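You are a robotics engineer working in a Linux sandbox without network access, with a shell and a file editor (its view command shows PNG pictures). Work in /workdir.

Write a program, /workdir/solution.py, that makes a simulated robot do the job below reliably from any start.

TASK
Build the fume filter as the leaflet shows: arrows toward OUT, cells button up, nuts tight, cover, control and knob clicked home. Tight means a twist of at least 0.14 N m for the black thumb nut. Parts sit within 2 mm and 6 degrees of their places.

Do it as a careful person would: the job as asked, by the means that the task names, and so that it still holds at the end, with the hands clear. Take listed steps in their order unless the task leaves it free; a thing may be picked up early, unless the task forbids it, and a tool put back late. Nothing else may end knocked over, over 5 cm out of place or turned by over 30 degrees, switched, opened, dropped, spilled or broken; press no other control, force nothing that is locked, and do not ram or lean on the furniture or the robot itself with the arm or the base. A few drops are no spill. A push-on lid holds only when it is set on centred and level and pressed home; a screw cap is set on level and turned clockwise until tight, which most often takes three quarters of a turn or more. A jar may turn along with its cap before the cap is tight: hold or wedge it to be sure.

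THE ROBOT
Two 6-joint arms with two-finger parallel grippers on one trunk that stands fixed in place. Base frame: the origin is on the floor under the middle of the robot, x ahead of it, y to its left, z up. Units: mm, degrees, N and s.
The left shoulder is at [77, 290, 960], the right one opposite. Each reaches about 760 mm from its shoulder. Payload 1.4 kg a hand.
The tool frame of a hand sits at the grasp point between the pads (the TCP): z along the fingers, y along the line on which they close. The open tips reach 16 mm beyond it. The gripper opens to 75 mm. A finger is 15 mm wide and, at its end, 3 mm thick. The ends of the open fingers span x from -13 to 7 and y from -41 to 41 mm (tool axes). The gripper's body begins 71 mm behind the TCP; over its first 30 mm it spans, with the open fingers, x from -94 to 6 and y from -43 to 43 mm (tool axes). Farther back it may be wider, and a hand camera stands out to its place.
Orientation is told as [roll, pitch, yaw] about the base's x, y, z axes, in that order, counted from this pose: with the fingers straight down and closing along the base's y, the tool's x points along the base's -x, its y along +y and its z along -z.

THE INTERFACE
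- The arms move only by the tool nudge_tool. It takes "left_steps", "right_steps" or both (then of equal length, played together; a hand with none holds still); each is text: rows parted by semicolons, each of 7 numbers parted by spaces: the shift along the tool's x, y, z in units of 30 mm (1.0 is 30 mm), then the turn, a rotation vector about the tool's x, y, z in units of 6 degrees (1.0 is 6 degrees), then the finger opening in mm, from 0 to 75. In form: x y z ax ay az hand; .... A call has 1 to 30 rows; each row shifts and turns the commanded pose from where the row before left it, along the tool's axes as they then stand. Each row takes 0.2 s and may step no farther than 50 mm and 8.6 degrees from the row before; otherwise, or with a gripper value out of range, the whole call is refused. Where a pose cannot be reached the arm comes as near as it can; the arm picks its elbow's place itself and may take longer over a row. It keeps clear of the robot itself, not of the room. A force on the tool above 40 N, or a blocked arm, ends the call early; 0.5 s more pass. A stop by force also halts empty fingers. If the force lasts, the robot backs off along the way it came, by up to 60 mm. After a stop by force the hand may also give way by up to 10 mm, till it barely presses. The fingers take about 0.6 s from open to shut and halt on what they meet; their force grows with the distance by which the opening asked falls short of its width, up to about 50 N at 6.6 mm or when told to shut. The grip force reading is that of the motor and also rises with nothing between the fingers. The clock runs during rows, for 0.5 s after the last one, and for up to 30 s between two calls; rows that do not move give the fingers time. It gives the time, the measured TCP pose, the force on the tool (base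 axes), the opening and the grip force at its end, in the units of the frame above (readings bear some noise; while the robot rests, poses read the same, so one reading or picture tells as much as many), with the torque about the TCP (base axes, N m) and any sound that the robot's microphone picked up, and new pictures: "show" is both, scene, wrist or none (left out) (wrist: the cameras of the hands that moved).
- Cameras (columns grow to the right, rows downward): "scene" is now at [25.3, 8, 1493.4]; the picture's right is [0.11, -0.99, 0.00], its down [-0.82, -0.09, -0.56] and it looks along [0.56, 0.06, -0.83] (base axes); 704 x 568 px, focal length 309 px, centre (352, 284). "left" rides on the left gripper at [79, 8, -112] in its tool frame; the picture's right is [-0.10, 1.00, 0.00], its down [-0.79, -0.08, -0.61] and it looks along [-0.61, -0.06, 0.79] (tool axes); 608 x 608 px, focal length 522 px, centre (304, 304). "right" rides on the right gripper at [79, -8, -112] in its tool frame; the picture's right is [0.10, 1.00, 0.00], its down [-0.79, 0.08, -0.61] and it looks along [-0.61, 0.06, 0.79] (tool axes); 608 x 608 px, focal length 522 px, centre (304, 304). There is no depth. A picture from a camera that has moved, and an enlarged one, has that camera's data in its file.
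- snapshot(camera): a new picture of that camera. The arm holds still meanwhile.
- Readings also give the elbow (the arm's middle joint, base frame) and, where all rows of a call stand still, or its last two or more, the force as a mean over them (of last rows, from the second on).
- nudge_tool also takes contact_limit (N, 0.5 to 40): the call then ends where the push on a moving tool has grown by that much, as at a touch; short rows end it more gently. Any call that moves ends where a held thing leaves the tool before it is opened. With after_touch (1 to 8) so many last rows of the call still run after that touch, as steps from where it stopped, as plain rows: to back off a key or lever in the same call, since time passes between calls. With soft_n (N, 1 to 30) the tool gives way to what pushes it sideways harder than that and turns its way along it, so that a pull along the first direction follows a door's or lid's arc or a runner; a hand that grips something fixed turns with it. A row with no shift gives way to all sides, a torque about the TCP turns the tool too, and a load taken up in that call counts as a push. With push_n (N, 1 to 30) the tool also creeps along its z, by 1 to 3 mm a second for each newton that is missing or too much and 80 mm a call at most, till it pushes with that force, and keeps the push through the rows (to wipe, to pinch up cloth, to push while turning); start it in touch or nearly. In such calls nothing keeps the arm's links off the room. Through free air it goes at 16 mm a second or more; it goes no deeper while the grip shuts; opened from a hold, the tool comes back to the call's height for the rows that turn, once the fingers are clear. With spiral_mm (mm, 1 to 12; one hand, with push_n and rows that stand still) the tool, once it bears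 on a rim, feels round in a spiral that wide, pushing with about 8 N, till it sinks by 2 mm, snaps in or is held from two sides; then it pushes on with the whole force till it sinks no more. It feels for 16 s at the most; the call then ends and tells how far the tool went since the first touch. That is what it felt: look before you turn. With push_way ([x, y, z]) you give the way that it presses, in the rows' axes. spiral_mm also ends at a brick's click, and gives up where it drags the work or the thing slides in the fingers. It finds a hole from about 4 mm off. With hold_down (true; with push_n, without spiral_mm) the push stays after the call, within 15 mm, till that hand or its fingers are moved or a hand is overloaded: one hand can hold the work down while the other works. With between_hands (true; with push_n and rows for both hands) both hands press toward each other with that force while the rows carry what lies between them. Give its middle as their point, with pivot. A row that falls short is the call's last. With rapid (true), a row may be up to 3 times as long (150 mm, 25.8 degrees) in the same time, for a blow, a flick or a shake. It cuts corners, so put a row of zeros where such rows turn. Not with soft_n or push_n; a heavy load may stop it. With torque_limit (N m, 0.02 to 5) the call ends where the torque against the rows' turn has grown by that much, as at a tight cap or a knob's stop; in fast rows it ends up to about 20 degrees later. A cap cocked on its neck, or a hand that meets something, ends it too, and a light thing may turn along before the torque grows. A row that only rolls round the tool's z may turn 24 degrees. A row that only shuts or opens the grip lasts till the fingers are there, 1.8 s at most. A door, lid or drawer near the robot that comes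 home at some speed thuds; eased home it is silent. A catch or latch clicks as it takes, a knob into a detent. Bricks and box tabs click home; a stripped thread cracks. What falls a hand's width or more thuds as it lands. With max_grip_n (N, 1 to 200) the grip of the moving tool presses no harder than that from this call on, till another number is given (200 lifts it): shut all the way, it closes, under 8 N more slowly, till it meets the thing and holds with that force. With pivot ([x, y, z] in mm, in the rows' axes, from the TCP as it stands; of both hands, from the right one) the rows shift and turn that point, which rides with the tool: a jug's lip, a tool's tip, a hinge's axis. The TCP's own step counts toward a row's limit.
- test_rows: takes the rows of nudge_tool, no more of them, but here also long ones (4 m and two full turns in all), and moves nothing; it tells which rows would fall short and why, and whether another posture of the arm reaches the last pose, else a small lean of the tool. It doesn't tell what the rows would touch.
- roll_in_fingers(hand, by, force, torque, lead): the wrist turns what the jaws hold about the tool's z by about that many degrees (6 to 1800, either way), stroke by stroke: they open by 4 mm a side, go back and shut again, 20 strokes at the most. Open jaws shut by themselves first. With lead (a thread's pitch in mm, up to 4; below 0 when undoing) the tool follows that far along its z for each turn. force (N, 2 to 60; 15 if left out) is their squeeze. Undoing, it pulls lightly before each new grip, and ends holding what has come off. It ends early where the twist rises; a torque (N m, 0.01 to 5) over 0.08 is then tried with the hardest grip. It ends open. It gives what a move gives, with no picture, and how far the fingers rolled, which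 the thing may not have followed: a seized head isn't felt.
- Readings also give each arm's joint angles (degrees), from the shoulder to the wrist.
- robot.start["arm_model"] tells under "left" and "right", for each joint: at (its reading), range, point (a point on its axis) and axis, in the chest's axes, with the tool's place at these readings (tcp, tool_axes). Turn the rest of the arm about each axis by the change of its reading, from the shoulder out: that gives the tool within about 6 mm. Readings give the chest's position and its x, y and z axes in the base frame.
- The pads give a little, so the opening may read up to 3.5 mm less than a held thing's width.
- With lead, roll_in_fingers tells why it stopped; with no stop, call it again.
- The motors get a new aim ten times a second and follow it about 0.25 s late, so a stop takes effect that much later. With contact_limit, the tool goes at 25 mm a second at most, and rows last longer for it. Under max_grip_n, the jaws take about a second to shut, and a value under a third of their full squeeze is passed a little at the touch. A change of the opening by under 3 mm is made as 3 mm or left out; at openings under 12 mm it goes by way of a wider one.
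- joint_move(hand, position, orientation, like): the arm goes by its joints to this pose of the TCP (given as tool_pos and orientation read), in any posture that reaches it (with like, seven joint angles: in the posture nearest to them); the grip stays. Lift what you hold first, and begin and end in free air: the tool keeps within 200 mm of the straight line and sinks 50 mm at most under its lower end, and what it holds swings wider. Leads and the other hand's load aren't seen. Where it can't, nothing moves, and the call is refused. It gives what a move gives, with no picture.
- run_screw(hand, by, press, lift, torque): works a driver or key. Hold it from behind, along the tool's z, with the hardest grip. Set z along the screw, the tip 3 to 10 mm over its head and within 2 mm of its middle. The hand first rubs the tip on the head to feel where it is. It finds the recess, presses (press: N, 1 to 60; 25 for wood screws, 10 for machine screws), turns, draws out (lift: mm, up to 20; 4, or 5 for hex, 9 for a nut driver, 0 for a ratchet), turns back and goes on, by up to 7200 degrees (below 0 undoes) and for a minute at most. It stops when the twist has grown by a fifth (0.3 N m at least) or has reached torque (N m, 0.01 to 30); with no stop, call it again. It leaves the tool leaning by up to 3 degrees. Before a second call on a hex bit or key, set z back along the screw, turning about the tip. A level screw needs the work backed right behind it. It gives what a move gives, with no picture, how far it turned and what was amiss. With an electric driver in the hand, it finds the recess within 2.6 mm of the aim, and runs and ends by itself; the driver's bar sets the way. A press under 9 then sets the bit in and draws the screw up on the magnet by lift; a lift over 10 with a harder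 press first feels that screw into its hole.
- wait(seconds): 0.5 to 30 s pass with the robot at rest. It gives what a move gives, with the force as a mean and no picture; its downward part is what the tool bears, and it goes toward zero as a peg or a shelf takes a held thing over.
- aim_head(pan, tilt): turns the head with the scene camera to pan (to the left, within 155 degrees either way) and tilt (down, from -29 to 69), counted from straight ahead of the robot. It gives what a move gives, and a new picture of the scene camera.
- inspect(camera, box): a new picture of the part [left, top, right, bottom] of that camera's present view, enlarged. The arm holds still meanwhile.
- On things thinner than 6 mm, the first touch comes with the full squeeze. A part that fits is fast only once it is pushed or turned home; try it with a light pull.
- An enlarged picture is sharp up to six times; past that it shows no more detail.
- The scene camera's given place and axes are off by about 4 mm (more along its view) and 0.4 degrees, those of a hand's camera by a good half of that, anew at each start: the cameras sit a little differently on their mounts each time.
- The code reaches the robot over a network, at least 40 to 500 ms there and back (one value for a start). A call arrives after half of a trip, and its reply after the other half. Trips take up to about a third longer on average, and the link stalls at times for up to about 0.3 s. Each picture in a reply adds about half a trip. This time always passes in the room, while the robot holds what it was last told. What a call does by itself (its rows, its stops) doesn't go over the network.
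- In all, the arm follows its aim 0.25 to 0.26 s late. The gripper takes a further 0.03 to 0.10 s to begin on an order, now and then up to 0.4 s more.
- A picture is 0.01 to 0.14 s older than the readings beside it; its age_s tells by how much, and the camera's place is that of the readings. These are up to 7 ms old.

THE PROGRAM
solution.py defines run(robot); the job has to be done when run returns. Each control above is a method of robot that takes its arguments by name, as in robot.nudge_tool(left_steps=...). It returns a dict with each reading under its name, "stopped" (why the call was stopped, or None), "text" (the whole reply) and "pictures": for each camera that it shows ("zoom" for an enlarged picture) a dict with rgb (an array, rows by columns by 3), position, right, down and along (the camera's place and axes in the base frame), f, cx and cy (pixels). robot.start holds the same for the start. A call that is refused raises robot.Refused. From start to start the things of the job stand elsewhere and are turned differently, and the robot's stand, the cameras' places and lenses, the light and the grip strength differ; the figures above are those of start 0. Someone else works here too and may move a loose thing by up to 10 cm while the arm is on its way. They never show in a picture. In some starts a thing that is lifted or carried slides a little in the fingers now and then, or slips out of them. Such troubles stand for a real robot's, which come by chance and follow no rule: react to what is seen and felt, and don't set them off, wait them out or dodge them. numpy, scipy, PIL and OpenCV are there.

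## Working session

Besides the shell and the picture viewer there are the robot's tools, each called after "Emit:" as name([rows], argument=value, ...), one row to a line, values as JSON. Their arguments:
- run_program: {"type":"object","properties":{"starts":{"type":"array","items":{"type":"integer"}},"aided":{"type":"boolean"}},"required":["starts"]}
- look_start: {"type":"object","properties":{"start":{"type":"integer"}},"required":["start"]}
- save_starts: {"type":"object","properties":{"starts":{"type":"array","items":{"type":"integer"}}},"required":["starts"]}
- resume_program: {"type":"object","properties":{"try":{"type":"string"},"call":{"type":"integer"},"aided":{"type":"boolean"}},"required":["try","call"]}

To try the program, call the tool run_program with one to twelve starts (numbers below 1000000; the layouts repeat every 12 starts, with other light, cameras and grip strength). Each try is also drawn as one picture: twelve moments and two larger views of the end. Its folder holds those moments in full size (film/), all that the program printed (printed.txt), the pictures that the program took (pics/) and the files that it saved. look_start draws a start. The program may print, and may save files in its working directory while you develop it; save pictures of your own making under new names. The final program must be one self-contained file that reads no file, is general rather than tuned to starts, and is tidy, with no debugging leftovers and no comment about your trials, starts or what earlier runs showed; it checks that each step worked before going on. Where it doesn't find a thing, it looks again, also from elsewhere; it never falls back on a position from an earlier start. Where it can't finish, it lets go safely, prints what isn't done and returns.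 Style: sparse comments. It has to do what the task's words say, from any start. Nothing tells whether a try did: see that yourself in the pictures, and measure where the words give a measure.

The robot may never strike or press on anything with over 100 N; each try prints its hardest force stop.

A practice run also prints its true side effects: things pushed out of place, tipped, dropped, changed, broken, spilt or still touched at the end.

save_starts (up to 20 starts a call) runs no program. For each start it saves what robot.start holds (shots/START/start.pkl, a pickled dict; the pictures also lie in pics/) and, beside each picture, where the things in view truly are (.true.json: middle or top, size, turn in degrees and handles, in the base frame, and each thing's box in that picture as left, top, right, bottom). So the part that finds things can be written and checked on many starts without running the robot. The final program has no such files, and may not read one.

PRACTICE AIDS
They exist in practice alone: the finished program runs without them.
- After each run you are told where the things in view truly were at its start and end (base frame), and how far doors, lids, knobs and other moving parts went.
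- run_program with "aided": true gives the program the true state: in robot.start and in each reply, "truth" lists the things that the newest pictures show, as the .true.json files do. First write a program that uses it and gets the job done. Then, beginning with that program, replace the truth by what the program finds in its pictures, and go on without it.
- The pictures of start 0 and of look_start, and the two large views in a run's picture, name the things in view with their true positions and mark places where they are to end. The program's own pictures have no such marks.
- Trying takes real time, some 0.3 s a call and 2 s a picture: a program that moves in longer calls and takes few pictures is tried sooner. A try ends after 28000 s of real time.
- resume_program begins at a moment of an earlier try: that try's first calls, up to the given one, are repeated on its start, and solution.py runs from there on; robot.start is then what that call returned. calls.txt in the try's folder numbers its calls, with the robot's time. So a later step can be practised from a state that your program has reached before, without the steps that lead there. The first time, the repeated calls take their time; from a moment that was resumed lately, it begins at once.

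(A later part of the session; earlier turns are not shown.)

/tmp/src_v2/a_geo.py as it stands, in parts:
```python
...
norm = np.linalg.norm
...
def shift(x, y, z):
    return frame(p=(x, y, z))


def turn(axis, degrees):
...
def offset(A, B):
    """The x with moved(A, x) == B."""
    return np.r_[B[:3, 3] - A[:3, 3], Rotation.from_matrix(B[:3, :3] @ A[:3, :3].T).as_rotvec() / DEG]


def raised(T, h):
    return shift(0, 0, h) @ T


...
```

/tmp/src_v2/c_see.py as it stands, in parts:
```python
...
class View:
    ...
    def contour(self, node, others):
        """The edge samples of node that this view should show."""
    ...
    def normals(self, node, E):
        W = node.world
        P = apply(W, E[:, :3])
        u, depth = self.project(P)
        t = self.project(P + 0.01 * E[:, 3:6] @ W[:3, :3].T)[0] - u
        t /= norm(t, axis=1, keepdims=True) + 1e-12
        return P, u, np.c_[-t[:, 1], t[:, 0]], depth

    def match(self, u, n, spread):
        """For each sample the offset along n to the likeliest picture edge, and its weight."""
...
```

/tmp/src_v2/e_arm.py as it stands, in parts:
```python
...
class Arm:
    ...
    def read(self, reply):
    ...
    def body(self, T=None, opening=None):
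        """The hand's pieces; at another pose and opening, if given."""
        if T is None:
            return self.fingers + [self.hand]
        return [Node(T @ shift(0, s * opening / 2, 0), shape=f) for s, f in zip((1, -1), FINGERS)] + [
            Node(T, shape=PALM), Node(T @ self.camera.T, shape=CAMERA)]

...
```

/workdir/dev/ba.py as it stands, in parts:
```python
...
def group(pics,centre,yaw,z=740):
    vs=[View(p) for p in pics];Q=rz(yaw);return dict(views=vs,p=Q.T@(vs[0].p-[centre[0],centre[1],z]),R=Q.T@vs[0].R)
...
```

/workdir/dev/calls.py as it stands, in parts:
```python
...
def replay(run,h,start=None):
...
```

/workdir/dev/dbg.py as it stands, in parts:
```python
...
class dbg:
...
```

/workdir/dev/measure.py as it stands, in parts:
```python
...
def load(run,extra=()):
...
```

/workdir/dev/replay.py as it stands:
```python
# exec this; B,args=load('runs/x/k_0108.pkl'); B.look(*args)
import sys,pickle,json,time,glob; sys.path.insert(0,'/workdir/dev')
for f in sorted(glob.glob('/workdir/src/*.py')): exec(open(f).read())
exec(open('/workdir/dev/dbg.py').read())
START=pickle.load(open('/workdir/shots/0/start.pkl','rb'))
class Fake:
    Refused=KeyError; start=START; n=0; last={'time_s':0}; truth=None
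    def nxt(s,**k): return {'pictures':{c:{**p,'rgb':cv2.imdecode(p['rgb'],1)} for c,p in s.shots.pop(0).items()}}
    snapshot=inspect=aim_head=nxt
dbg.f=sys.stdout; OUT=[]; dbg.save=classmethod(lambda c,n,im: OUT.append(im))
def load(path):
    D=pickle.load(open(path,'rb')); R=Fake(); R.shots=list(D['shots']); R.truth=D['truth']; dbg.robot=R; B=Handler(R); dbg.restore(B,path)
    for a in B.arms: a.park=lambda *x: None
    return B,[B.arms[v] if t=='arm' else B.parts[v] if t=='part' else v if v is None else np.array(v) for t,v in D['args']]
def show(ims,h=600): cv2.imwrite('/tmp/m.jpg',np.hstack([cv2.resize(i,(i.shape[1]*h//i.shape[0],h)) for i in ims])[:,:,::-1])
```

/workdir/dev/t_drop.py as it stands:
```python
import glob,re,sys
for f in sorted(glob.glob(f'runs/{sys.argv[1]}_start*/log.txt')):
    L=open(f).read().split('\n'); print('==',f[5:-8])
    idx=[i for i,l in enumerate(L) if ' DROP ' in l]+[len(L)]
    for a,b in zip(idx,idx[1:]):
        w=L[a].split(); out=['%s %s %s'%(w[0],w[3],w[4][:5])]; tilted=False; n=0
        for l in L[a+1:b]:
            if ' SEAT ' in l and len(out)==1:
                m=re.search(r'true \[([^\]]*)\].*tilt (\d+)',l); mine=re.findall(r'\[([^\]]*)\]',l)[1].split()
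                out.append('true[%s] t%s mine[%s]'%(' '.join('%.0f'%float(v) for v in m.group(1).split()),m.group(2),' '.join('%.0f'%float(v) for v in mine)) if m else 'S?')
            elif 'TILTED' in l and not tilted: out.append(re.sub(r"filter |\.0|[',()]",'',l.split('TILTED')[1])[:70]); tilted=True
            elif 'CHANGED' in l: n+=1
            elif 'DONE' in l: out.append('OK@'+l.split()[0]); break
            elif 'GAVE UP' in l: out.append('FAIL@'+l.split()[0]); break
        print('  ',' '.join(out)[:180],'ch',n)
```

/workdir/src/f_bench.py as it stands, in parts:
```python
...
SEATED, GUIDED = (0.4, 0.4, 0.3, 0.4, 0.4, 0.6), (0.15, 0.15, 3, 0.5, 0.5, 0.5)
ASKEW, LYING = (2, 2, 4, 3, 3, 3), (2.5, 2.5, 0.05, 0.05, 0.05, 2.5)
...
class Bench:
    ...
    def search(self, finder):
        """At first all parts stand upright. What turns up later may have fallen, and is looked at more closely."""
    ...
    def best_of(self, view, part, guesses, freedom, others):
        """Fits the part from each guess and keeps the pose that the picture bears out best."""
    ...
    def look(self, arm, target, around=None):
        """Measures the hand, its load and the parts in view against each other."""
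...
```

```bash
cd /workdir; cat > /tmp/c.py <<'E'
import pickle,sys,numpy as np
C=pickle.load(open(f'runs/{sys.argv[1]}/calls.pkl','rb'))
for i in range(int(sys.argv[2])-1,int(sys.argv[3])):
    n,kw,r=C[i]
    s='left' if 'left_steps' in kw or kw.get('hand')=='left' else 'right' if 'right_steps' in kw or kw.get('hand')=='right' else None
    if s: print(i+1,n,s,r['time_s'],r[s+'_tool_pos'],r[s+'_orientation'],'F',r[s+'_wrist_force'],r.get(s+'_mean force'),'op',r[s+'_opening'],r['stopped']); 
    if s and len(sys.argv)>4: print('     ',kw.get(s+'_steps'))
E
python /tmp/c.py 053_start185 1294 1306 v | cut -c1-520
```

```text
1294 joint_move left 2088.3 [408.7, -73.2, 856.3] [0.6, -30.8, -49.7] F [0.2, 0.3, -0.1] None op 0.0 None
      None
1295 nudge_tool left 2090.7 [412.4, -73.0, 838.5] [0.3, -31.3, -49.4] F [0.0, -0.6, 2.2] [0.02, -0.39, 1.92] op 0.0 None
      -0.35184 -0.12868 -0.33383 -0.08861 -0.25372 -0.00826 0.00000; -0.73073 -0.34242 -0.78168 -0.14480 -0.37584 -0.08419 0.00000; 0.68674 0.11548 0.71703 0.16470 0.45738 0.09668 0.00000; 0.63822 0.43403 0.61464 0.17480 0.32334 0.04305 0.00000; 0.13907 -0.00474 0.22842 -0.00004 0.00030 -0.00015 0.00000; 0.13905 -0.00467 0.22835 -0.00001 0.00043 -0.00011 0.00000; 0.13902 -0.00461 0.22828 0.00002 0.00055 -0.00006 0.00000; 0.00000 0.00000 0.00000 0.00000 0.00000 0.00000 0.00000; 0.00000 0.00000 0.00000 0.00000 0.0000
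1298 nudge_tool left 2094.0 [411.5, -72.6, 826.5] [0.3, -31.2, -49.5] F [-0.8, 0.7, 4.4] [-0.33, 0.04, 4.1] op 0.0 None
      0.12167 -0.00399 0.19975 0.00004 0.00063 0.00001 0.00000; 0.12167 -0.00388 0.19964 0.00008 0.00072 0.00001 0.00000; 0.00000 0.00000 0.00000 0.00000 0.00000 0.00000 0.00000; 0.00000 0.00000 0.00000 0.00000 0.00000 0.00000 0.00000
1299 nudge_tool left 2095.4 [411.9, -74.2, 826.4] [0.2, -31.6, -49.8] F [-0.8, 1.3, 12.0] [-1.48, 1.85, 12.53] op 0.0 None
      0.12284 -0.00398 0.19900 0.00009 0.00078 0.00003 0.00000; 0.12284 -0.00387 0.19889 0.00012 0.00085 0.00003 0.00000; 0.00000 0.00000 0.00000 0.00000 0.00000 0.00000 0.00000; 0.00000 0.00000 0.00000 0.00000 0.00000 0.00000 0.00000
1300 nudge_tool left 2097.0 [409.9, -72.8, 825.3] [0.2, -31.0, -49.9] F [-0.6, -0.1, 8.5] [-0.14, 0.37, 9.22] op 0.0 None
      0.28885 -0.01947 -0.08422 0.00676 0.34679 -0.02351 0.00000; 0.28989 -0.01877 -0.08423 0.00602 0.34682 -0.02296 0.00000; 0.29092 -0.01806 -0.08419 0.00527 0.34685 -0.02240 0.00000; 0.00000 0.00000 0.00000 0.00000 0.00000 0.00000 0.00000; 0.00000 0.00000 0.00000 0.00000 0.00000 0.00000 0.00000
1301 nudge_tool left 2098.7 [408.8, -71.6, 824.0] [0.3, -30.7, -49.9] F [0.5, -0.7, 13.7] [0.56, -0.41, 13.3] op 0.0 None
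      0.38051 -0.01711 0.12199 0.01199 0.35137 -0.00285 0.00000; 0.37648 -0.01695 0.12330 0.01197 0.35137 -0.00256 0.00000; 0.37244 -0.01680 0.12451 0.01194 0.35138 -0.00228 0.00000; 0.00000 0.00000 0.00000 0.00000 0.00000 0.00000 0.00000; 0.00000 0.00000 0.00000 0.00000 0.00000 0.00000 0.00000
1302 nudge_tool left 2100.3 [396.9, -59.3, 812.6] [0.0, -27.0, -49.8] F [-1.4, 1.7, 18.9] [-0.32, 0.55, 17.5] op 0.0 None
      0.34727 -0.01182 0.12617 0.00579 0.32248 -0.00720 0.00000; 0.34384 -0.01163 0.12701 0.00564 0.32249 -0.00681 0.00000; 0.34040 -0.01144 0.12778 0.00550 0.32250 -0.00643 0.00000; 0.00000 0.00000 0.00000 0.00000 0.00000 0.00000 0.00000; 0.00000 0.00000 0.00000 0.00000 0.00000 0.00000 0.00000
1303 nudge_tool left 2101.1 [373.4, -31.4, 772.2] [0.6, -18.4, -50.6] F [-0.1, 0.2, 1.3] None op 0.0 stopped in row 2 (left hand): the force on the tool passed its limit at 116 N (the readings are from after the stop); the commanded pose is now the measured one
      -0.88834 0.02272 -0.50983 -0.02364 -0.87545 0.01984 0.00000; -0.91570 0.02329 -0.50657 -0.02382 -0.87541 0.02161 0.00000; -0.94305 0.02391 -0.50203 -0.02401 -0.87536 0.02338 0.00000; 0.00000 0.00000 0.00000 0.00000 0.00000 0.00000 0.00000; 0.00000 0.00000 0.00000 0.00000 0.00000 0.00000 0.00000
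1304 nudge_tool left 2104.0 [370.2, -26.8, 850.0] [0.2, -16.6, -50.2] F [-0.4, 0.8, -2.7] [0.16, -0.01, -2.53] op 0.0 None
      -0.34051 -0.04415 -0.33153 -0.02390 -0.26077 0.04065 0.00000; -0.11116 0.00886 -0.34988 -0.00003 0.00077 -0.00002 0.00000; -0.11063 0.00897 -0.34964 0.00006 0.00122 0.00000 0.00000; -0.11014 0.00904 -0.34930 0.00013 0.00167 0.00004 0.00000; -0.10971 0.00913 -0.34898 0.00019 0.00208 0.00008 0.00000; -0.10935 0.00922 -0.34868 0.00025 0.00244 0.00012 0.00000; -0.10906 0.00932 -0.34843 0.00030 0.00274 0.00017 0.00000; -0.10887 0.00944 -0.34825 0.00033 0.00296 0.00021 0.00000; -0.10877 0.00956 -0.34815 0.00036 0.0
1305 joint_move left 2104.8 [369.7, -27.1, 849.4] [0.3, -16.5, -50.3] F [-0.6, -0.4, -0.1] None op 0.0 None
      None
1306 nudge_tool left 2106.9 [382.3, -40.4, 860.6] [0.2, -31.0, -49.7] F [5.6, -4.5, -0.8] [3.98, -4.71, -0.58] op 0.0 None
      -0.12537 -0.03551 -0.17258 0.07519 -0.24613 -0.12135 0.00000; -0.23406 0.02399 -0.16297 -0.01675 -0.62190 -0.02687 0.00000; -0.21328 0.02037 -0.14467 -0.01476 -0.60510 -0.02612 0.00000; -0.13859 0.02023 0.03176 -0.01649 -0.62189 -0.02336 0.00000; -0.10294 0.01589 0.02818 -0.01337 -0.60482 -0.02285 0.00000; 0.00000 0.00000 0.00000 0.00000 0.00000 0.00000 0.00000; 0.00000 0.00000 0.00000 0.00000 0.00000 0.00000 0.00000
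```

```bash
cd /workdir; cat > dev/t_press.py <<'E'
import glob,re,sys
for f in sorted(sum((glob.glob(f'runs/{r}_start*/log.txt') for r in sys.argv[1:]),[])):
    L=open(f).read().split('\n')
    seats=[i for i,l in enumerate(L) if ' SEAT ' in l]
    for a,b in zip(seats,seats[1:]):
        mid=L[a+1:b]
        if any(' fetch ' in l or ' take ' in l or 'CHANGED' in l or 'wring' in l for l in mid): continue
        pr=[l for l in mid if ' press ' in l]
        if not pr: continue
        def s(l):
            m=re.search(r'true \[([^\]]*)\].*tilt (\d+)',l); mine=re.findall(r'\[([^\]]*)\]',l)
            seat=float(mine[0].split()[2])
            return 'h%.1f'%float(mine[1].split()[2])+(' (true %.0f t%s)'%(float(m.group(1).split()[2])-seat,m.group(2)) if m else '')
        last=pr[-1].split('press')[1]
        print(f[5:-8],L[a].split()[0],L[a].split('SEAT ')[1][:7],s(L[a]),'->',s(L[b]),'|',last.split(']')[0]+']')
E
python dev/t_press.py 036 037 038 039 040 041 042 043 045 046 049 052 053
```

```text
036_start5 326 pleated h12.7 (true 13 t10) -> h0.2 (true 0 t0) |  12.00 [-4.3  0.2 -2.3]
036_start6 770 hood [  h2.2 (true -0 t0) -> h2.3 (true -0 t0) |  12.00 [-2.5  0.3 -2. ]
036_start6 784 hood [  h2.3 (true -0 t0) -> h2.6 (true -0 t0) |  12.00 [-2.2  0.6 -1.9]
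037_start10 993 speed c h0.6 -> h-0.5 |  9.50 [-3.   0.4 -3.1]
037_start8 649 speed c h-0.4 -> h-1.0 |  14.00 [-2.2  0.  -1.7]
040_start95 584 speed c h0.3 (true 6 t0) -> h-0.5 (true 5 t0) |  14.00 [-3.6  0.5 -3.1]
043_start126 939 speed c h0.2 (true 6 t0) -> h-0.8 (true 5 t0) |  18.50 [-4.3  0.2 -3.2]
043_start130 1183 speed c h-0.4 -> h-1.1 |  14.00 [-3.8  0.6 -2.2]
045_start137 860 speed c h-0.6 (true 6 t0) -> h-1.4 (true 5 t0) |  9.50 [-3.7 -0.5 -3.7]
045_start143 563 fan [40 h17.8 (true 9 t55) -> h7.9 (true 9 t53) |  12.00 [-1.   3.9 -3.2]
045_start143 585 fan [40 h7.9 (true 9 t53) -> h12.6 (true 10 t42) |  25.00 [ -4.6   8.9 -13.4]
046_start148 292 pleated h10.7 (true 7 t5) -> h0.3 (true 0 t0) |  12.00 [-1.6  1.  -1.8]
053_start180 1727 cell co h4.9 (true 9 t21) -> h6.5 (true 8 t20) |  32.00 [ -4.1  -4.2 -12.1]
053_start180 1751 cell co h6.5 (true 8 t20) -> h9.7 (true 8 t20) |  32.00 [ -4.5  -2.9 -11.7]
053_start184 2196 cell co h-12.2 (true -21 t180) -> h-16.9 (true -21 t180) |  32.00 [ -8.4  -1.6 -13.1]
053_start185 566 grille  h13.3 (true 9 t57) -> h15.6 (true 9 t59) |  12.00 [-3.5  2.7 -2.7]
053_start185 598 grille  h15.6 (true 9 t59) -> h17.9 (true 9 t60) |  25.00 [-7.4  4.  -9.4]
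053_start185 1266 carbon  h4.6 (true 9 t37) -> h5.4 (true 9 t34) |  8.50 [-8.9  9.2 -8. ]
053_start185 1281 carbon  h5.4 (true 9 t34) -> h11.9 (true 8 t59) |  15.00 [-15.1  15.1 -13.4]
```

```bash
cd /workdir; for d in runs/0[345]*; do echo -n "$(basename $d):$(ls $d/k_*.pkl 2>/dev/null | wc -l) "; done; echo; df -h . | tail -1; python dev/t_drop.py 053
```

```text
030_start0:0 031_start0:0 031_start3:0 034_start0:265 034_start1:256 034_start3:130 035_start2:48 035_start4:48 035_start5:31 035_start7:60 036_start2:194 036_start4:70 036_start5:179 036_start6:197 037_start10:193 037_start7:230 037_start8:155 037_start9:196 038_start1:111 038_start11:132 038_start3:172 038_start8:66 039_start72:157 039_start73:176 039_start75:141 039_start83:119 040_start87:186 040_start88:167 040_start92:144 040_start95:167 041_start101:183 041_start102:188 041_start103:168 041_start105:159 041_start106:178 041_start98:177 042_start110:208 042_start111:219 042_start115:212 042_start116:172 042_start117:297 043_start120:322 043_start121:121 043_start124:207 043_start126:227 043_start127:219 043_start130:261 044_start132:0 044_start133:0 044_start137:0 044_start139:0 044_start142:0 044_start143:0 045_start132:164 045_start133:175 045_start137:206 045_start139:176 045_start142:171 045_start143:223 046_start146:165 046_start147:173 046_start148:163 046_start150:182 046_start152:141 046_start153:157 047_start1000:0 047_start1001:0 047_start1002:0 047_start1003:0 047_start1004:0 047_start1005:0 048_start1006:0 048_start1007:0 048_start1008:0 048_start1009:0 048_start1010:0 048_start1011:0 049_start158:160 049_start159:331 049_start160:138 049_start161:127 049_start164:129 049_start166:159 050_start1012:0 050_start1013:0 050_start1014:0 050_start1015:0 050_start1016:0 050_start1017:0 051_start1018:0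 051_start1019:0 051_start1020:0 051_start1021:0 051_start1022:0 051_start1023:0 052_start168:97 052_start170:104 052_start171:93 052_start173:104 052_start176:89 052_start177:83 053_start180:544 053_start184:673 053_start185:304 053_start189:165 
/dev/vda        252G   13G   69G  16% /
== 053_start180
   189 swing grill true[-59 11 40] t30 mine[0 -0 2 -0 -1 -0] OK@195 ch 0
   476 fall pleat true[-20 10 40] t33 mine[0 -0 -2 -0 1 -1]  [grille [-62 11 40] 31 pleated filter [-20 10 40] 33] FAIL@509 ch 1
   564 swing carbo true[2 11 40] t32 mine[-1 3 11 -42 6 -4]  [grille [-62 12 40] 31 pleated filter [-22 12 40] 30 carbon cartridge OK@777 ch 7
   810 swing carbo true[17 12 40] t31 mine[-2 0 10 -31 -1 4]  [grille [-63 12 40] 33 pleated filter [-23 14 39] 28 carbon cartridge OK@861 ch 0
   941 swing fan true[41 11 40] t33 mine[-0 1 12 -48 0 -0]  [grille [-64 13 40] 33 pleated filter [-23 14 39] 28 fan [41 11 40] 3 OK@1248 ch 3
   1281 fall cell true[-29 -47 24] t0 mine[0 0 -0 0 0 -0] OK@1289 ch 0
   1312 fall cell true[-61 -48 29] t61 mine[2 -2 19 0 -1 0]  [grille [-64 13 40] 33 pleated filter [-23 14 39] 28 battery cell [-6 FAIL@1681 ch 10
   1717 fall cell true[-36 -49 42] t21 mine[-0 -1 5 1 -1 -1]  [grille [-93 27 9] 93 pleated filter [-22 14 39] 28 battery cell [-63 FAIL@2820 ch 10
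== 053_start184
   161 swing grill true[-59 8 40] t30 mine[0 -0 3 -0 -0 -0] OK@167 ch 0
   205 swing grill true[59 12 41] t42 mine[-1 -10 19 49 1 1]  [grille [-59 8 40] 30 grille [59 12 41] 42] FAIL@560 ch 10
   673 fall grill true[-62 10 40] t35 mine[-2 -0 9 35 -1 -2]  [grille [-62 10 40] 35 grille [-68 91 25] 90] OK@750 ch 0
   769 fall dust true[-44 10 31] t0 mine[0 -0 0 -0 0 0] OK@777 ch 0
   797 fall pleat true[-22 10 31] t0 mine[-0 -0 0 -0 -0 -0] OK@807 ch 0
   946 swing fan true[40 11 40] t34 mine[0 5 9 -48 -0 -1]  [fan [41 11 40] 34 grille [-68 91 25] 90] OK@1239 ch 3
   1258 fall cell true[-35 -46 29] t70 mine[0 0 21 2 -12 3]  [grille [-68 91 25] 90 battery cell [-35 -46 29] 70] OK@1471 ch 1
   2186 fall cell true[-1 -91 12] t180 mine[0 0 -12 -1 0 -0]  [grille [-68 88 25] 90 battery cell [-37 -28 29] 90] FAIL@3448 ch 5
== 053_start185
   200 swing grill true[-61 10 40] t32 mine[-2 3 13 -38 3 -4]  [grille [-61 10 40] 32] OK@374 ch 1
   560 swing grill true[58 11 40] t57 mine[0 -0 13 -0 -2 1]  [grille [-92 33 16] 120 grille [58 11 40] 60] OK@787 ch 1
   917 swing grill true[56 9 41] t141 mine[-2 -4 10 46 -0 5]  [grille [55 9 41] 141 grille [-59 10 31] 90] OK@1019 ch 0
   1100 fall pleat true[-20 10 50] t7 mine[2 -1 19 2 -6 -4]  [grille [60 11 31] 90 pleated filter [-21 10 50] 7 grille [-59 9 31]  OK@1164 ch 0
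   1260 swing carbo true[20 13 40] t37 mine[-0 -0 5 0 0 -0]  [grille [59 10 31] 90 carbon cartridge [37 11 39] 59 grille [-60 9 31 FAIL@1596 ch 10
== 053_start189
   282 swing dust true[-45 9 31] t0 mine[-0 -0 -1 -0 0 -0] OK@288 ch 0
   316 swing pleat true[-23 11 40] t30 mine[1 0 12 -26 -1 -4]  [pleated filter [-23 11 40] 30] OK@378 ch 0
   400 fall carbo true[8 11 47] t17 mine[0 10 2 -23 1 -2]  [carbon cartridge [7 11 47] 17] FAIL@2542 ch 10
```

```bash
cd /workdir; cat > dev/t_seat.py <<'E'
import re,os,io
exec(open('/workdir/dev/replay.py').read())
def cases(runs):
    for f in sorted(sum((glob.glob(f'/workdir/runs/{r}_start*/log.txt') for r in runs),[])):
        for l in open(f):
            m=re.search(r'^ *(\d+) +\d+ SEAT (grille|dust|pleated|carbon|fan)[a-z ]* \[([^\]]*)\] \[([^\]]*)\] true \[([^\]]*)\] yaw \S+ tilt (\d+)',l)
            if m:
                n=int(m.group(1)); p=os.path.dirname(f)+'/k_%04d.pkl'%n
                if os.path.exists(p): yield p,m.group(2),np.array(m.group(3).split(),float),np.array(m.group(5).split(),float),int(m.group(6))
def prepare(p,name,seatp):
    B,args=load(p); dbg.f=io.StringIO(); dbg.look=classmethod(lambda *a:None)
    part=min((q for q in B.parts if q.kind.name.startswith(name) and q.parent is B.base),key=lambda q:abs(q.T[0,3]-seatp[0]))
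    seat=min((shift(*seatp)@t for t in part.kind.twins),key=lambda T:norm(offset(T,part.T)[3:]))
    view=B.look(*args); return B,args[0],view,part,seat
E
cat > /tmp/a.py <<'E'
exec(open('/workdir/dev/t_seat.py').read())
out=[]
for p,name,seatp,true,tilt in cases(sys.argv[2:]):
    try: B,arm,view,part,seat=prepare(p,name,seatp)
    except Exception as e: print('skip',p,repr(e)[:60]); continue
    others=B.parts+arm.body(); found=part.T
    def short(T):
        part.T=T; E=view.contour(part,others)
        if not len(E): return 0,0,0,0
        _,u,n,d=view.normals(part,E); w=view.match(u,n,np.maximum(.45*view.f/d,1.))[1]; s=abs(E[:,3])>.7
        return w.mean(),len(w),w[s].mean() if s.any() else 0,s.sum()
    B.best_of(view,part,[raised(seat,h) for h in (0,3,6,10,15,20)],GUIDED,others); level=part.T; a=short(level)
    B.best_of(view,part,[raised(seat,10)@shift(0,-2*s,0)@turn(0,s*r) for s in (1,-1) for r in (20,32,44)],ASKEW,others); T=part.T; b=short(T)
    print(p[14:-4],name[:4],'true h%.0f t%d'%(true[2]-31,tilt),'| level h%.1f %.2f/%d %.2f/%d'%(offset(seat,level)[2],*a),'| corner',offset(seat,T).round().astype(int)[1:4],'%.2f/%d %.2f/%d'%b,flush=True)
E
(time python /tmp/a.py x 053 045 > /tmp/o1.txt) 2>&1 | grep real & (time python /tmp/a.py x 046 052 > /tmp/o2.txt) 2>&1 | grep real; wait; grep -v "h-\?[01] t\(0\|1\|90\|89\|180\) " /tmp/o1.txt /tmp/o2.txt -h
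```

```text
real	1m7.822s
real	1m11.608s
045_start143/k_0563 fan true h9 t55 | level h17.8 0.49/107 0.39/39 | corner [-6  9 48] 0.72/72 0.64/31
045_start143/k_0585 fan true h9 t53 | level h10.9 0.41/81 0.12/19 | corner [ -4  10 -41] 0.77/63 0.69/24
045_start143/k_0614 fan true h10 t42 | level h12.5 0.45/123 0.21/19 | corner [  1  11 -47] 0.53/147 0.60/30
053_start180/k_0195 gril true h9 t30 | level h2.2 0.57/114 0.29/12 | corner [  0  10 -30] 0.66/140 0.62/20
053_start180/k_0486 plea true h9 t33 | level h-2.1 0.42/92 0.23/30 | corner [ -1   8 -36] 0.66/130 0.63/50
053_start180/k_0570 carb true h9 t32 | level h1.3 0.25/73 0.21/12 | corner [  2  11 -44] 0.63/55 0.25/16
053_start180/k_0816 carb true h9 t31 | level h14.0 0.49/93 0.13/18 | corner [  1   9 -31] 0.76/141 0.68/29
053_start180/k_0947 fan true h9 t33 | level h4.9 0.49/92 0.33/24 | corner [  0  12 -48] 0.82/74 0.86/32
053_start184/k_0167 gril true h9 t30 | level h3.0 0.56/110 0.33/12 | corner [-4 10 28] 0.60/135 0.69/20
053_start184/k_0211 gril true h10 t42 | level h7.0 0.14/118 0.19/12 | corner [  1  14 -25] 0.25/140 0.46/20
053_start184/k_0683 gril true h9 t35 | level h6.9 0.52/80 0.33/14 | corner [-1  9 35] 0.71/85 0.69/18
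053_start184/k_0952 fan true h9 t34 | level h5.2 0.46/92 0.33/24 | corner [-12  24  44] 0.68/74 0.79/32
053_start185/k_0206 gril true h9 t32 | level h3.7 0.24/72 0.27/11 | corner [  0  12 -31] 0.59/78 0.42/17
053_start185/k_0566 gril true h9 t57 | level h13.3 0.45/120 0.01/12 | corner [ -1  10 -34] 0.59/122 0.58/19
053_start185/k_0598 gril true h9 t59 | level h16.0 0.56/108 0.01/8 | corner [ -3  17 -23] 0.60/120 0.72/17
053_start185/k_0623 gril true h9 t60 | level h17.8 0.52/107 0.00/10 | corner [ -3  17 -23] 0.59/121 0.73/16
053_start185/k_0923 gril true h10 t141 | level h22.1 0.35/114 0.01/15 | corner [-3  9 46] 0.69/116 0.70/16
053_start185/k_1110 plea true h19 t7 | level h18.5 0.44/118 0.59/40 | corner [ -4  14 -32] 0.54/79 0.48/40
053_start185/k_1266 carb true h9 t37 | level h4.6 0.66/121 0.01/18 | corner [  2  10 -52] 0.79/150 0.60/30
053_start185/k_1281 carb true h9 t34 | level h5.5 0.74/110 0.03/14 | corner [ 0  9 33] 0.80/125 0.50/16
053_start185/k_1307 carb true h8 t59 | level h18.4 0.14/129 0.42/26 | corner [-5 10 45] 0.46/103 0.41/20
053_start189/k_0322 plea true h9 t30 | level h-1.6 0.46/92 0.25/30 | corner [  1   9 -30] 0.63/130 0.58/50
053_start189/k_0408 carb true h16 t17 | level h3.7 0.41/115 0.10/14 | corner [  6   4 -25] 0.55/87 0.14/14
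046_start148/k_0292 plea true h7 t5 | level h10.7 0.73/102 0.67/30 | corner [  2  10 -23] 0.62/130 0.61/50
052_start171/k_0322 gril true h-23 t92 | level h22.5 0.16/82 0.36/15 | corner [-4  8 32] 0.33/123 0.30/15
```

```bash
cd /workdir; cat > /tmp/b.py <<'E'
import re,numpy as np
rows=[]
for l in open('/tmp/o1.txt').readlines()+open('/tmp/o2.txt').readlines():
    m=re.search(r'(\S+) (\w+) true h(\S+) t(\d+) \| level h(\S+) (\S+)/(\d+) (\S+)/(\d+) \| corner \[([^\]]*)\] (\S+)/(\d+) (\S+)/(\d+)',l)
    if not m: print(l.strip()); continue
    if abs(float(m[3]))<=1 and int(m[4]) in (0,1,89,90,180): rows.append((float(m[8]),float(m[6]),float(m[11]),float(m[13]),l.strip()))
print(len(rows)); A=np.array([r[:4] for r in rows]); print(np.percentile(A,[0,2,5,25,50,95,100],axis=0))
for r in sorted(rows)[:12]: print(r[4])
print()
for r in sorted(rows,key=lambda r:r[0]+r[1]-r[2]-r[3])[:12]: print(r[4])
E
python /tmp/b.py
```

```text
148
[[0.57   0.57   0.49   0.01  ]
 [0.5994 0.6394 0.5294 0.1088]
 [0.63   0.69   0.5535 0.287 ]
 [0.825  0.78   0.6    0.43  ]
 [0.9    0.85   0.64   0.48  ]
 [0.96   0.94   0.74   0.67  ]
 [0.98   0.95   0.79   0.77  ]]
046_start152/k_0386 fan true h0 t0 | level h0.1 0.70/88 0.57/24 | corner [-4  9 46] 0.59/74 0.68/32
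046_start146/k_0468 fan true h0 t0 | level h0.1 0.79/88 0.59/24 | corner [ -1  11 -45] 0.63/74 0.51/32
052_start170/k_0846 fan true h0 t0 | level h-0.2 0.80/88 0.59/24 | corner [-1  1 13] 0.63/94 0.46/32
046_start147/k_0504 fan true h0 t0 | level h0.3 0.80/88 0.60/24 | corner [ -1  11 -45] 0.64/74 0.58/32
052_start173/k_0839 fan true h0 t0 | level h-0.2 0.81/87 0.60/24 | corner [-1  1 11] 0.70/92 0.48/32
046_start146/k_0238 gril true h0 t0 | level h0.2 0.77/109 0.62/12 | corner [-1  5 45] 0.71/75 0.53/16
052_start176/k_0687 fan true h0 t0 | level h-0.2 0.74/88 0.63/24 | corner [ -2   7 -42] 0.58/119 0.68/32
045_start137/k_0500 fan true h0 t0 | level h0.3 0.78/88 0.63/24 | corner [ -1  10 -46] 0.62/74 0.56/32
052_start171/k_0724 fan true h0 t0 | level h-0.3 0.79/88 0.63/24 | corner [-1  1 11] 0.66/95 0.48/32
052_start168/k_0710 fan true h0 t0 | level h0.2 0.81/88 0.63/24 | corner [-1  2 17] 0.56/95 0.39/32
045_start133/k_0563 fan true h0 t0 | level h0.6 0.84/88 0.63/24 | corner [-6 10 33] 0.64/74 0.60/32
053_start184/k_1239 fan true h0 t0 | level h0.1 0.85/88 0.63/24 | corner [ 1  0 13] 0.64/98 0.45/32

045_start143/k_0924 fan true h0 t0 | level h1.0 0.63/100 0.67/32 | corner [-6 19 20] 0.64/74 0.68/32
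046_start152/k_0386 fan true h0 t0 | level h0.1 0.70/88 0.57/24 | corner [-4  9 46] 0.59/74 0.68/32
046_start150/k_0610 fan true h0 t0 | level h-0.4 0.77/88 0.64/24 | corner [-4  8 33] 0.75/111 0.63/40
045_start142/k_0566 fan true h0 t0 | level h-0.4 0.73/88 0.64/24 | corner [-5  9 33] 0.72/120 0.60/40
053_start180/k_1248 fan true h0 t0 | level h-0.4 0.69/88 0.69/24 | corner [-6 12 44] 0.63/74 0.67/32
053_start185/k_0787 gril true h0 t90 | level h1.1 0.67/113 0.73/16 | corner [  2  15 -19] 0.62/105 0.70/16
052_start176/k_0687 fan true h0 t0 | level h-0.2 0.74/88 0.63/24 | corner [ -2   7 -42] 0.58/119 0.68/32
045_start139/k_0498 fan true h0 t0 | level h-0.5 0.76/88 0.69/24 | corner [-4  7 45] 0.68/74 0.63/32
046_start146/k_0238 gril true h0 t0 | level h0.2 0.77/109 0.62/12 | corner [-1  5 45] 0.71/75 0.53/16
052_start176/k_0247 gril true h0 t0 | level h-0.3 0.57/97 0.80/12 | corner [-5 10 33] 0.56/129 0.64/20
046_start147/k_0504 fan true h0 t0 | level h0.3 0.80/88 0.60/24 | corner [ -1  11 -45] 0.64/74 0.58/32
046_start153/k_0511 fan true h0 t0 | level h-0.2 0.78/88 0.66/24 | corner [ -1  10 -46] 0.67/74 0.58/32
```

```bash
cd /workdir; cat > /tmp/d.py <<'E'
import pickle,sys,numpy as np
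C=pickle.load(open(f'runs/{sys.argv[1]}/calls.pkl','rb')); last=None
for i,(n,kw,r) in enumerate(C):
    for t in r.get('truth') or []:
        if t['name']=='filter base':
            v=np.r_[t['centre'],t['yaw'],t['tilt']]
            if last is None or abs(v-last).max()>6: print(i+1,n,v); last=v
E
python /tmp/d.py 053_start184; python /tmp/d.py 053_start180;  python /tmp/d.py 053_start189; grep -n "drag\|GAVE\|DONE" runs/053_start184/log.txt | cut -c1-150
```

```text
1 joint_move [594.  56. 780. -97.   0.]
126 nudge_tool [ 436.  -52.  781. -134.    1.]
2573 nudge_tool [ 334. -262.  782.  131.   24.]
1 joint_move [560.  -7. 780. -68.   0.]
154 nudge_tool [ 438.  -66.  781. -134.    1.]
1 joint_move [564. -13. 780. -79.   0.]
128 nudge_tool [ 440.  -57.  782. -132.    1.]
129 nudge_tool [ 425.  -49.  780. -132.    0.]
443 nudge_tool [ 432.  -48.  861. -141.   18.]
445 nudge_tool [ 410.  -27.  854. -141.   37.]
448 nudge_tool [ 400.  -33.  858. -141.   37.]
450 nudge_tool [ 451.  -69.  864. -142.   20.]
453 nudge_tool [ 440.  -49.  787. -137.    5.]
455 nudge_tool [ 441.  -49.  860. -143.   17.]
457 nudge_tool [ 439.  -48.  786. -137.    4.]
459 nudge_tool [ 439.  -47.  864. -142.   15.]
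461 nudge_tool [ 436.  -47.  787. -137.    6.]
467 nudge_tool [ 438.  -47.  780. -135.    0.]
1922 wait [ 440.  -54.  780. -139.    0.]
2085 nudge_tool [ 426.  -47.  780. -147.    0.]
2329 nudge_tool [ 417.  -41.  781. -142.    1.]
2331 nudge_tool [ 421.  -48.  780. -143.    0.]
2413 nudge_tool [ 413.  -41.  780. -146.    0.]
38: 109   160 drag left 2.68 [425.  -62.  741.5]
64: 167   252 DONE grille
245: 560  1044 GAVE UP grille the grille is not where it was
342: 750  1396 DONE grille
356: 777  1436 DONE dust filter
370: 807  1482 DONE pleated filter
392: 839  1527 DONE carbon cartridge
419: 880  1588 DONE carbon cartridge
573:1239  2133 DONE fan
678:1471  2547 DONE cell
906:2154  3715 GAVE UP cell no cell is to be seen
1365:3448  6146 GAVE UP cell cover the grille cannot be brought to its place
```

```bash
cd /workdir; awk '$1>=2535 && $1<=2580' runs/053_start184/log.txt | cut -c1-230; echo; awk '$1>=408 && $1<=470' runs/053_start189/log.txt | cut -c1-230
```

```text
2539  4381   look r [ 0.3 -0.9 -0.9  0.4  0.1 -0. ] base:0.10 hood:0.65 plea:0.28 dust:0.24 carb:0.20 carb:0.20 cell:0.26 damp:0.89 fan:0.10 thum:0.95 thum:0.85 gril:0.89[-0.2  2.2 -0.   0.  -0.  -0.4]
2542  4386   look r [ 0.8  0.8  0.9 -0.   0.2  0. ] base:0.09[-2.6  0.3  0.   0.  -0.  -0.1] hood:0.64 plea:0.13 carb:0.14 carb:0.08 fan:0.12 thum:0.93 thum:0.85
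2545  4392   look r [ 0.   0.5 -1.1  0.1  0.2 -0. ] base:0.09 hood:0.75 carb:0.20 knob:0.85 cell:0.01 damp:0.87 fan:0.06 thum:0.87 gril:0.82
2550  4401   look l [0. 0. 0. 0. 0. 0.] 
2553  4405   look l [0. 0. 0. 0. 0. 0.] 
2556  4412   look l [0. 0. 0. 0. 0. 0.] 
2556  4412 survey level 741.55 missing ['cell', 'speed control'] real 3174
2556  4412 TILTED [('filter grille', [-68.0, 88.0, 25.0], 90), ('battery cell', [-33.0, -29.0, 29.0], 90)]
2556  4412 aside cell cover [368.2   5.2 753.5] [440.  160.  753.5] left
2560  4424   look l [-0.2 -0.2 -2.1 -0.   0.1 -0. ] cell:0.97
2562  4428   settle [-2.1  2.5 -9.6] 1.45 [-0.   0.7  1.1 -1.4 -0.  -0.2] [ 48.  51.  78.  51.  91. -48.]
2566  4437   settle [-1.6  2.7 -8.2] 1.29 [-0.1  0.7  0.7 -0.9 -0.1  0.2] [ 48.  51.  78.  52.  91. -48.]
2570  4445   settle [-1.7  1.9 -8.4] 1.14 [ 0.   0.6  1.1 -1.4  0.   0. ] [ 48.  51.  78.  51.  91. -48.]
2571  4445   look l [-0.1 -0.3  0.8 -0.1  0.  -0. ] cell:0.97
2571  4445  landed [-2.   0.2 -7.6  0.1  0.1 -0.1] 1.16
2572  4446  take cell cover [-2.3  0.3  1.7  0.1  0.1 -0.1]
2574  4449  gap 26.20 27.00 26.30
2578  4458   look l [0. 0. 0. 0. 0. 0.] cell:0.96

 408   606   look l [ 1.   0.7 -1.3  0.1  0.3  0.1] base:0.62 hood:0.53 cell:0.83[-1.1 -3.4 -0.   0.  -0.  -0.5] plea:0.78 dust:0.66 carb:0.44[ 1.4 -0.4  1.1 -0.3 -2.3 -2.6] knob:0.77[-1.7 -2.2 -0.   0.   0.   0.6] cell:0.62 damp:
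 408   606    sits 0.42 [ 0.2  0.   3.6 -0.2  0.9 -1.2]
 408   606    askew 0.58 [  0.5  10.    1.9 -22.9   1.1  -1.9]
 408   606 SEAT carbon cartridge [ 0.5 10.  31. ] [  0.5  10.    1.9 -22.9   1.1  -1.9] true [ 7.5 11.1 47. ] yaw 0.00 tilt 17 [759.0, 815.0] real 383
 408   606 NOT HOME carbon cartridge
 415   615   base? 0 0.62 [ 2.4 -0.3 -0.1  0.1 -0.1 -0.3]
 415   615 survey level 741.15 missing [] real 389
 415   615 TILTED [('carbon cartridge', [7.0, 11.0, 47.0], 17)]
 415   615 fetch carbon cartridge [ 1.  20.  32.9] right 7.61 15.00 12.74
 418   624   look r [ 0.7 -0.5 -0.2  0.1 -0.  -0. ] base:0.54 plea:0.67 dust:0.79 carb:0.48[ -3.1   0.4 -11.2   2.5   0.4   2.4] cell:0.75 damp:0.98 spee:0.76 gril:0.85 gril:0.64
 421   627   look r [ 0.1 -0.5  0.1  0.   0.1 -0.1] base:0.65 cell:0.97 plea:0.71 dust:0.82 carb:0.53[0.1 1.4 3.  2.7 0.3 0.7] cell:0.78 spee:0.73 gril:0.88 gril:0.58 thum:0.93[ 0.2  2.3  0.  -0.  -0.   0.2]
 424   630   look r [-0.1 -0.1 -0.7  0.   0.1  0. ] base:0.61 cell:0.95 plea:0.78 dust:0.86 carb:0.53 cell:0.77 spee:0.71 gril:0.83 gril:0.61 thum:0.91
 426   634   settle [-1.4  1.   3.7] 0.48 [ 0.1 -0.1 -0.5  0.9 -0.3 -0. ] [22. 56. 60. 67. 85. 66.]
 427   634   look r [-0.1  0.3  0.7 -0.1 -0.  -0. ] base:0.62 plea:0.77 dust:0.75 carb:0.60[-0.5 -1.2 -6.5 -2.2 -0.  -0.6] cell:0.90 spee:0.66 gril:0.84 gril:0.74
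 427   634  landed [-1.8  1.9 11.9 -1.4 -1.3  0.8] 0.63
 431   641   settle [ 0.5  0.1 -0.2] 0.26 [ 0.  -0.3  0.6 -0.7  0.1  0.2] [21. 57. 60. 66. 83. 66.]
 432   641   look r [ 0.   0.2 -0.1 -0.  -0.   0. ] base:0.60 plea:0.69 dust:0.79 carb:0.60[ 0.  -0.9 -0.7 -2.6 -0.4 -0.1] spee:0.75 gril:0.89 gril:0.80
 432   641  landed [ 0.4  0.7  1.6 -1.5 -2.6 -0. ] 0.54
 437   649   settle [ 1.3 -0.9  0.1] 0.46 [-0.1 -0.  -0.  -0.1  0.1  0. ] [21. 60. 57. 69. 81. 65.]
 438   649   look r [-0.1  0.1  0.1 -0.   0.   0. ] base:0.61 plea:0.76 dust:0.80 carb:0.59 spee:0.71 gril:0.90 gril:0.81
 438   649  landed [ 0.5 -0.7 -1.3  0.6  0.5 -0.2] 0.19
 440   652  take carbon cartridge [-0.9 -1.3  0.6  0.6  0.4 -0.1]
 442   655  gap 11.60 15.00 36.00
 446   661   look r [ 0.1  0.4  1.2  0.2  0.1 -0. ] base:0.10 cell:0.94 plea:0.08 dust:0.01 carb:0.21[-1.2  0.5 -9.2  0.7 27.3  0.3] knob:0.86 cell:0.30 damp:0.97 damp:0.15[-2.1  8.7  0.   0.  -0.   5. ] spee:0.40 gril:0.11 gril:0
 446   661 CHANGED the base is not where it was
 454   676   settle [ 8.9 -0.9  1.5] 1.49 [-0.4 -0.4  0.  -1.6  0.3 -0.2] [20. 60. 59. 64. 81. 64.]
 458   686   settle [ 7.6 -0.2 -1. ] 1.27 [-0.1  0.3 -0.7 -1.   0.6  0. ] [20. 61. 58. 65. 81. 65.]
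 462   696   settle [4.3 0.4 2.2] 0.73 [-0.1 -0.7  0.6 -1.2  0.2  0.1] [20. 60. 59. 65. 81. 65.]
```

```bash
cd /workdir; cat > /tmp/e.py <<'E'
import glob,re,numpy as np,collections
D=collections.defaultdict(list)
for f in sorted(sum((glob.glob(f'runs/{r}_start*/log.txt') for r in '040 041 042 043 045 046 049 052 053'.split()),[])):
    k=None
    for l in open(f):
        m=re.search(r' take ([a-z ]+) \[',l)
        if m: k=m[1]
        m=re.search(r' gap (\S+) (\S+) (\S+)',l)
        if m: D[k,round(float(m[2]))].append((round(float(m[1])-float(m[2]),1),f[5:-8].replace('_start','/')))
for k,v in sorted(D.items()):
    v.sort(); a=np.array([x[0] for x in v]); print(k,len(v),'med',np.median(a),'low',v[:3],'high',v[-2:])
E
python /tmp/e.py; awk '$1>=2186 && $1<=2540' runs/053_start184/log.txt | grep -v "settle\|look [lr]\|TILTED" | cut -c1-170 | tail -60
```

```text
('base', 12) 58 med -0.8 low [(-1.2, '043/130'), (-1.2, '043/130'), (-1.1, '040/92')] high [(-0.6, '049/160'), (-0.6, '049/166')]
('carbon cartridge', 15) 113 med -0.6 low [(-3.4, '053/189'), (-1.0, '040/87'), (-1.0, '041/102')] high [(-0.4, '052/177'), (-0.2, '045/143')]
('cell', 18) 101 med -1.2 low [(-18.1, '053/180'), (-1.4, '041/101'), (-1.4, '041/102')] high [(-0.9, '045/133'), (-0.9, '046/146')]
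('cell cover', 27) 40 med -0.5 low [(-0.8, '053/184'), (-0.6, '040/88'), (-0.6, '040/92')] high [(-0.4, '053/180'), (0.8, '053/184')]
('damper ring', 18) 269 med -0.9 low [(-1.4, '049/158'), (-1.4, '049/166'), (-1.2, '041/103')] high [(5.1, '049/159'), (5.2, '049/166')]
('dust filter', 12) 51 med -0.7 low [(-1.1, '052/171'), (-1.0, '041/101'), (-1.0, '041/98')] high [(-0.5, '045/143'), (-0.4, '040/92')]
('dust filter', 50) 4 med -0.9 low [(-1.0, '043/130'), (-0.9, '042/117'), (-0.9, '043/121')] high [(-0.9, '043/121'), (-0.6, '043/124')]
('fan', 20) 79 med -0.8 low [(-1.2, '052/168'), (-1.2, '052/171'), (-1.2, '052/173')] high [(-0.4, '041/105'), (-0.2, '045/143')]
('fan', 50) 3 med -0.7 low [(-0.7, '045/143'), (-0.7, '045/143'), (-0.7, '045/143')] high [(-0.7, '045/143'), (-0.7, '045/143')]
('grille', 10) 137 med -0.8 low [(-1.0, '040/88'), (-1.0, '040/88'), (-1.0, '040/95')] high [(-0.6, '052/177'), (0.0, '053/184')]
('grille', 50) 3 med -1.1 low [(-1.1, '053/185'), (-1.1, '053/185'), (-1.0, '052/171')] high [(-1.1, '053/185'), (-1.0, '052/171')]
('hood', 14) 6 med -1.0 low [(-1.0, '041/102'), (-1.0, '042/117'), (-1.0, '045/143')] high [(-0.8, '046/150'), (-0.7, '043/126')]
('hood', 60) 45 med -1.0 low [(-1.3, '040/92'), (-1.2, '042/116'), (-1.2, '045/132')] high [(-0.8, '053/184'), (-0.7, '043/126')]
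('knob', 20) 70 med -1.3 low [(-1.5, '040/88'), (-1.5, '040/92'), (-1.5, '045/133')] high [(-1.1, '046/147'), (-1.1, '052/173')]
('pleated filter', 24) 49 med -0.6 low [(-1.0, '045/137'), (-1.0, '052/176'), (-0.9, '041/106')] high [(-0.3, '045/139'), (-0.3, '053/180')]
('pleated filter', 50) 2 med -0.5 low [(-0.6, '042/115'), (-0.4, '042/116')] high [(-0.6, '042/115'), (-0.4, '042/116')]
('speed control', 24) 15 med -0.8 low [(-1.0, '045/132'), (-1.0, '049/164'), (-0.9, '043/120')] high [(-0.8, '052/168'), (-0.8, '053/184')]
('speed control', 30) 54 med -0.8 low [(-1.0, '040/92'), (-1.0, '043/130'), (-1.0, '043/130')] high [(-0.7, '049/166'), (-0.6, '046/147')]
('thumb nut', 22) 80 med -1.0 low [(-1.3, '040/92'), (-1.3, '043/120'), (-1.2, '040/88')] high [(-0.8, '046/146'), (-0.8, '046/153')]
2186  3764 DROP fall cell cover 19.09 [ 1.6 -0.3]
2196  3774    sits 0.43 [  0.    0.2 -12.2  -0.6   0.   -0.2]
2196  3774 SEAT cell cover [-42. -47.  33.] [  0.    0.2 -12.2  -0.6   0.   -0.2] true [ -0.9 -91.2  12. ] yaw 41.00 tilt 180 [740.0, 764.0] real 2668
2201  3782  landed [ 1.8  2.2  9.4 -0.2 -0.2  0.2] 1.44
2206  3790  landed [-2.8 -2.2  4.7 -0.4  0.  -0.1] 1.80
2211  3798  landed [ 1.3  0.2  4.6 -0.  -0.4 -0.1] 0.79
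2213  3802    press 5.00 [-0.8  0.1  0. ] [1.15, 1.51, 9.09]
2214  3803    press 9.50 [-2.7  0.1 -1. ] [1.72, 1.59, 12.76]
2215  3805    press 14.00 [-3.3 -0.2 -2.3] [1.11, 0.89, 16.64]
2216  3807    press 18.50 [-4.5  0.3 -3.9] [0.96, 0.81, 20.84]
2217  3808    press 23.00 [-6.1 -1.2 -6.1] [0.64, 0.92, 25.01]
2218  3810    press 27.50 [ -7.8  -1.8 -11.3] [3.24, 2.28, 29.03]
2219  3811    press 32.00 [ -8.4  -1.6 -13.1] [0.28, -0.17, 33.89]
2224  3818    sits 0.39 [  0.1   0.2 -10.1  -0.7   0.    0. ]
2224  3818    askew 0.65 [  2.8   0.2 -16.9   1.8   0.6  -0.5]
2224  3818 SEAT cell cover [-42. -47.  33.] [  2.8   0.2 -16.9   1.8   0.6  -0.5] true [ -0.9 -91.2  12. ] yaw 41.00 tilt 180 [740.0, 764.0] real 2704
2224  3818 NOT HOME cell cover
2231  3826   base? 0 0.68 [ 1.4  1.9  0.  -0.  -0.1 -0. ]
2231  3826 survey level 741.55 missing ['cell'] real 2711
2231  3826 fetch cell cover [-39.2 -46.8  16.1] right 3.55 27.00 10.99
2245  3847  landed [ 0.9 -0.6  3.5  0.2  0.1 -0.9] 0.67
2246  3849 CHANGED the fingers do not get down beside the cell cover
2254  3858   base? 0 0.69 [ 1.4  1.4  0.  -0.  -0.  -0.2]
2254  3858 survey level 741.55 missing ['cell'] real 2734
2254  3858 fetch cell cover [-37.5 -46.9  12.8] left 7.95 27.00 2.94
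2266  3880  landed [ 2.8  0.2  2.3  2.5 -0.1  0.1] 1.13
2271  3888  landed [-0.2  0.2  1.9 -2.9 -1.3 -0.9] 0.33
2277  3898  landed [-0.4 -0.2  1.8  1.6  1.8  2.8] 0.37
2282  3906  landed [-0.8 -0.1  1.  -0.6 -0.1  0.3] 0.27
2283  3908 CHANGED the fingers do not get down beside the cell cover
2291  3918   base? 0 0.69 [ 0.3  0.8 -0.  -0.  -0.  -0.2]
2291  3918 survey level 741.55 missing ['cell'] real 2774
2291  3918 fetch cell cover [-41.9 -48.5  12.9] right 6.65 27.00 26.34
2302  3937  landed [ 0.4 -1.8  0.6  0.6 -1.3 -1. ] 1.03
2304  3940  take cell cover [ 3.6  3.7  0.7  1.9 -1.7 -0.5]
2306  3942  gap 27.80 27.00 29.20
2310  3948 CHANGED the cell cover has swung in the fingers
2328  3984    > nudge_tool right hand out of reach, approached as far as the arm can: row 2 (row 2: joint 4 at its end (1 is at the shoulder); short by 6.0 mm and 1.0 deg
2355  4023   base? 0 0.02 [ 0.8  0.3 -0.  -0.   0.  -0.7]
2355  4023   base? 0 0.05 [-48.2  18.5  -0.    0.    0.   -0.4]
2355  4023   base? 0 0.07 [151.4 -44.7  -0.    0.   -0.    0.4]
2356  4023   refound cell cover [369.2   5.9 753.5] [-0.  0.  1.] 1.40 (array([369.2,   6.1, 753.5]), array([-0.,  0.,  1.]), 1.48)
2357  4023 audit [('pleat', 0.24, 104.0), ('dust ', 0.14, 89.0), ('grill', 0.4, 82.0)]
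2358  4023   refound dust filter [ 362.7 -326.9  766.5] [-0. -0.  1.] 0.67 (array([ 362.7, -326.9,  766.5]), array([-0., -0.,  1.]), 0.69)
2358  4023 look around dust filter
2361  4049 CHANGED the base is not where it was
2368  4056   base? 0 0.12 [-0.3 -0.  -0.  -0.  -0.   0.5]
2368  4056   base? 0 0.11 [12.6  6.1 -0.  -0.   0.1 -1.5]
2368  4056   base? 0 0.10 [162.7 -74.1  -0.   -0.    0.   -2.4]
2369  4056 audit [('pleat', 0.19, 107.0), ('dust ', 0.42, 86.0), ('cell', 0.08, 54.0), ('grill', 0.37, 81.0)]
2369  4056 look around cell
2431  4182 look around pleated filter
2494  4292   refound grille [ 373.1 -339.1  766.8] [-0.5 -0.1  0.8] 0.88 (array([ 373.2, -338.8,  766.9]), array([-0.5, -0.1,  0.8]), 1.06)
2494  4292 STRAYED grille
2494  4292 look around dust filter
```

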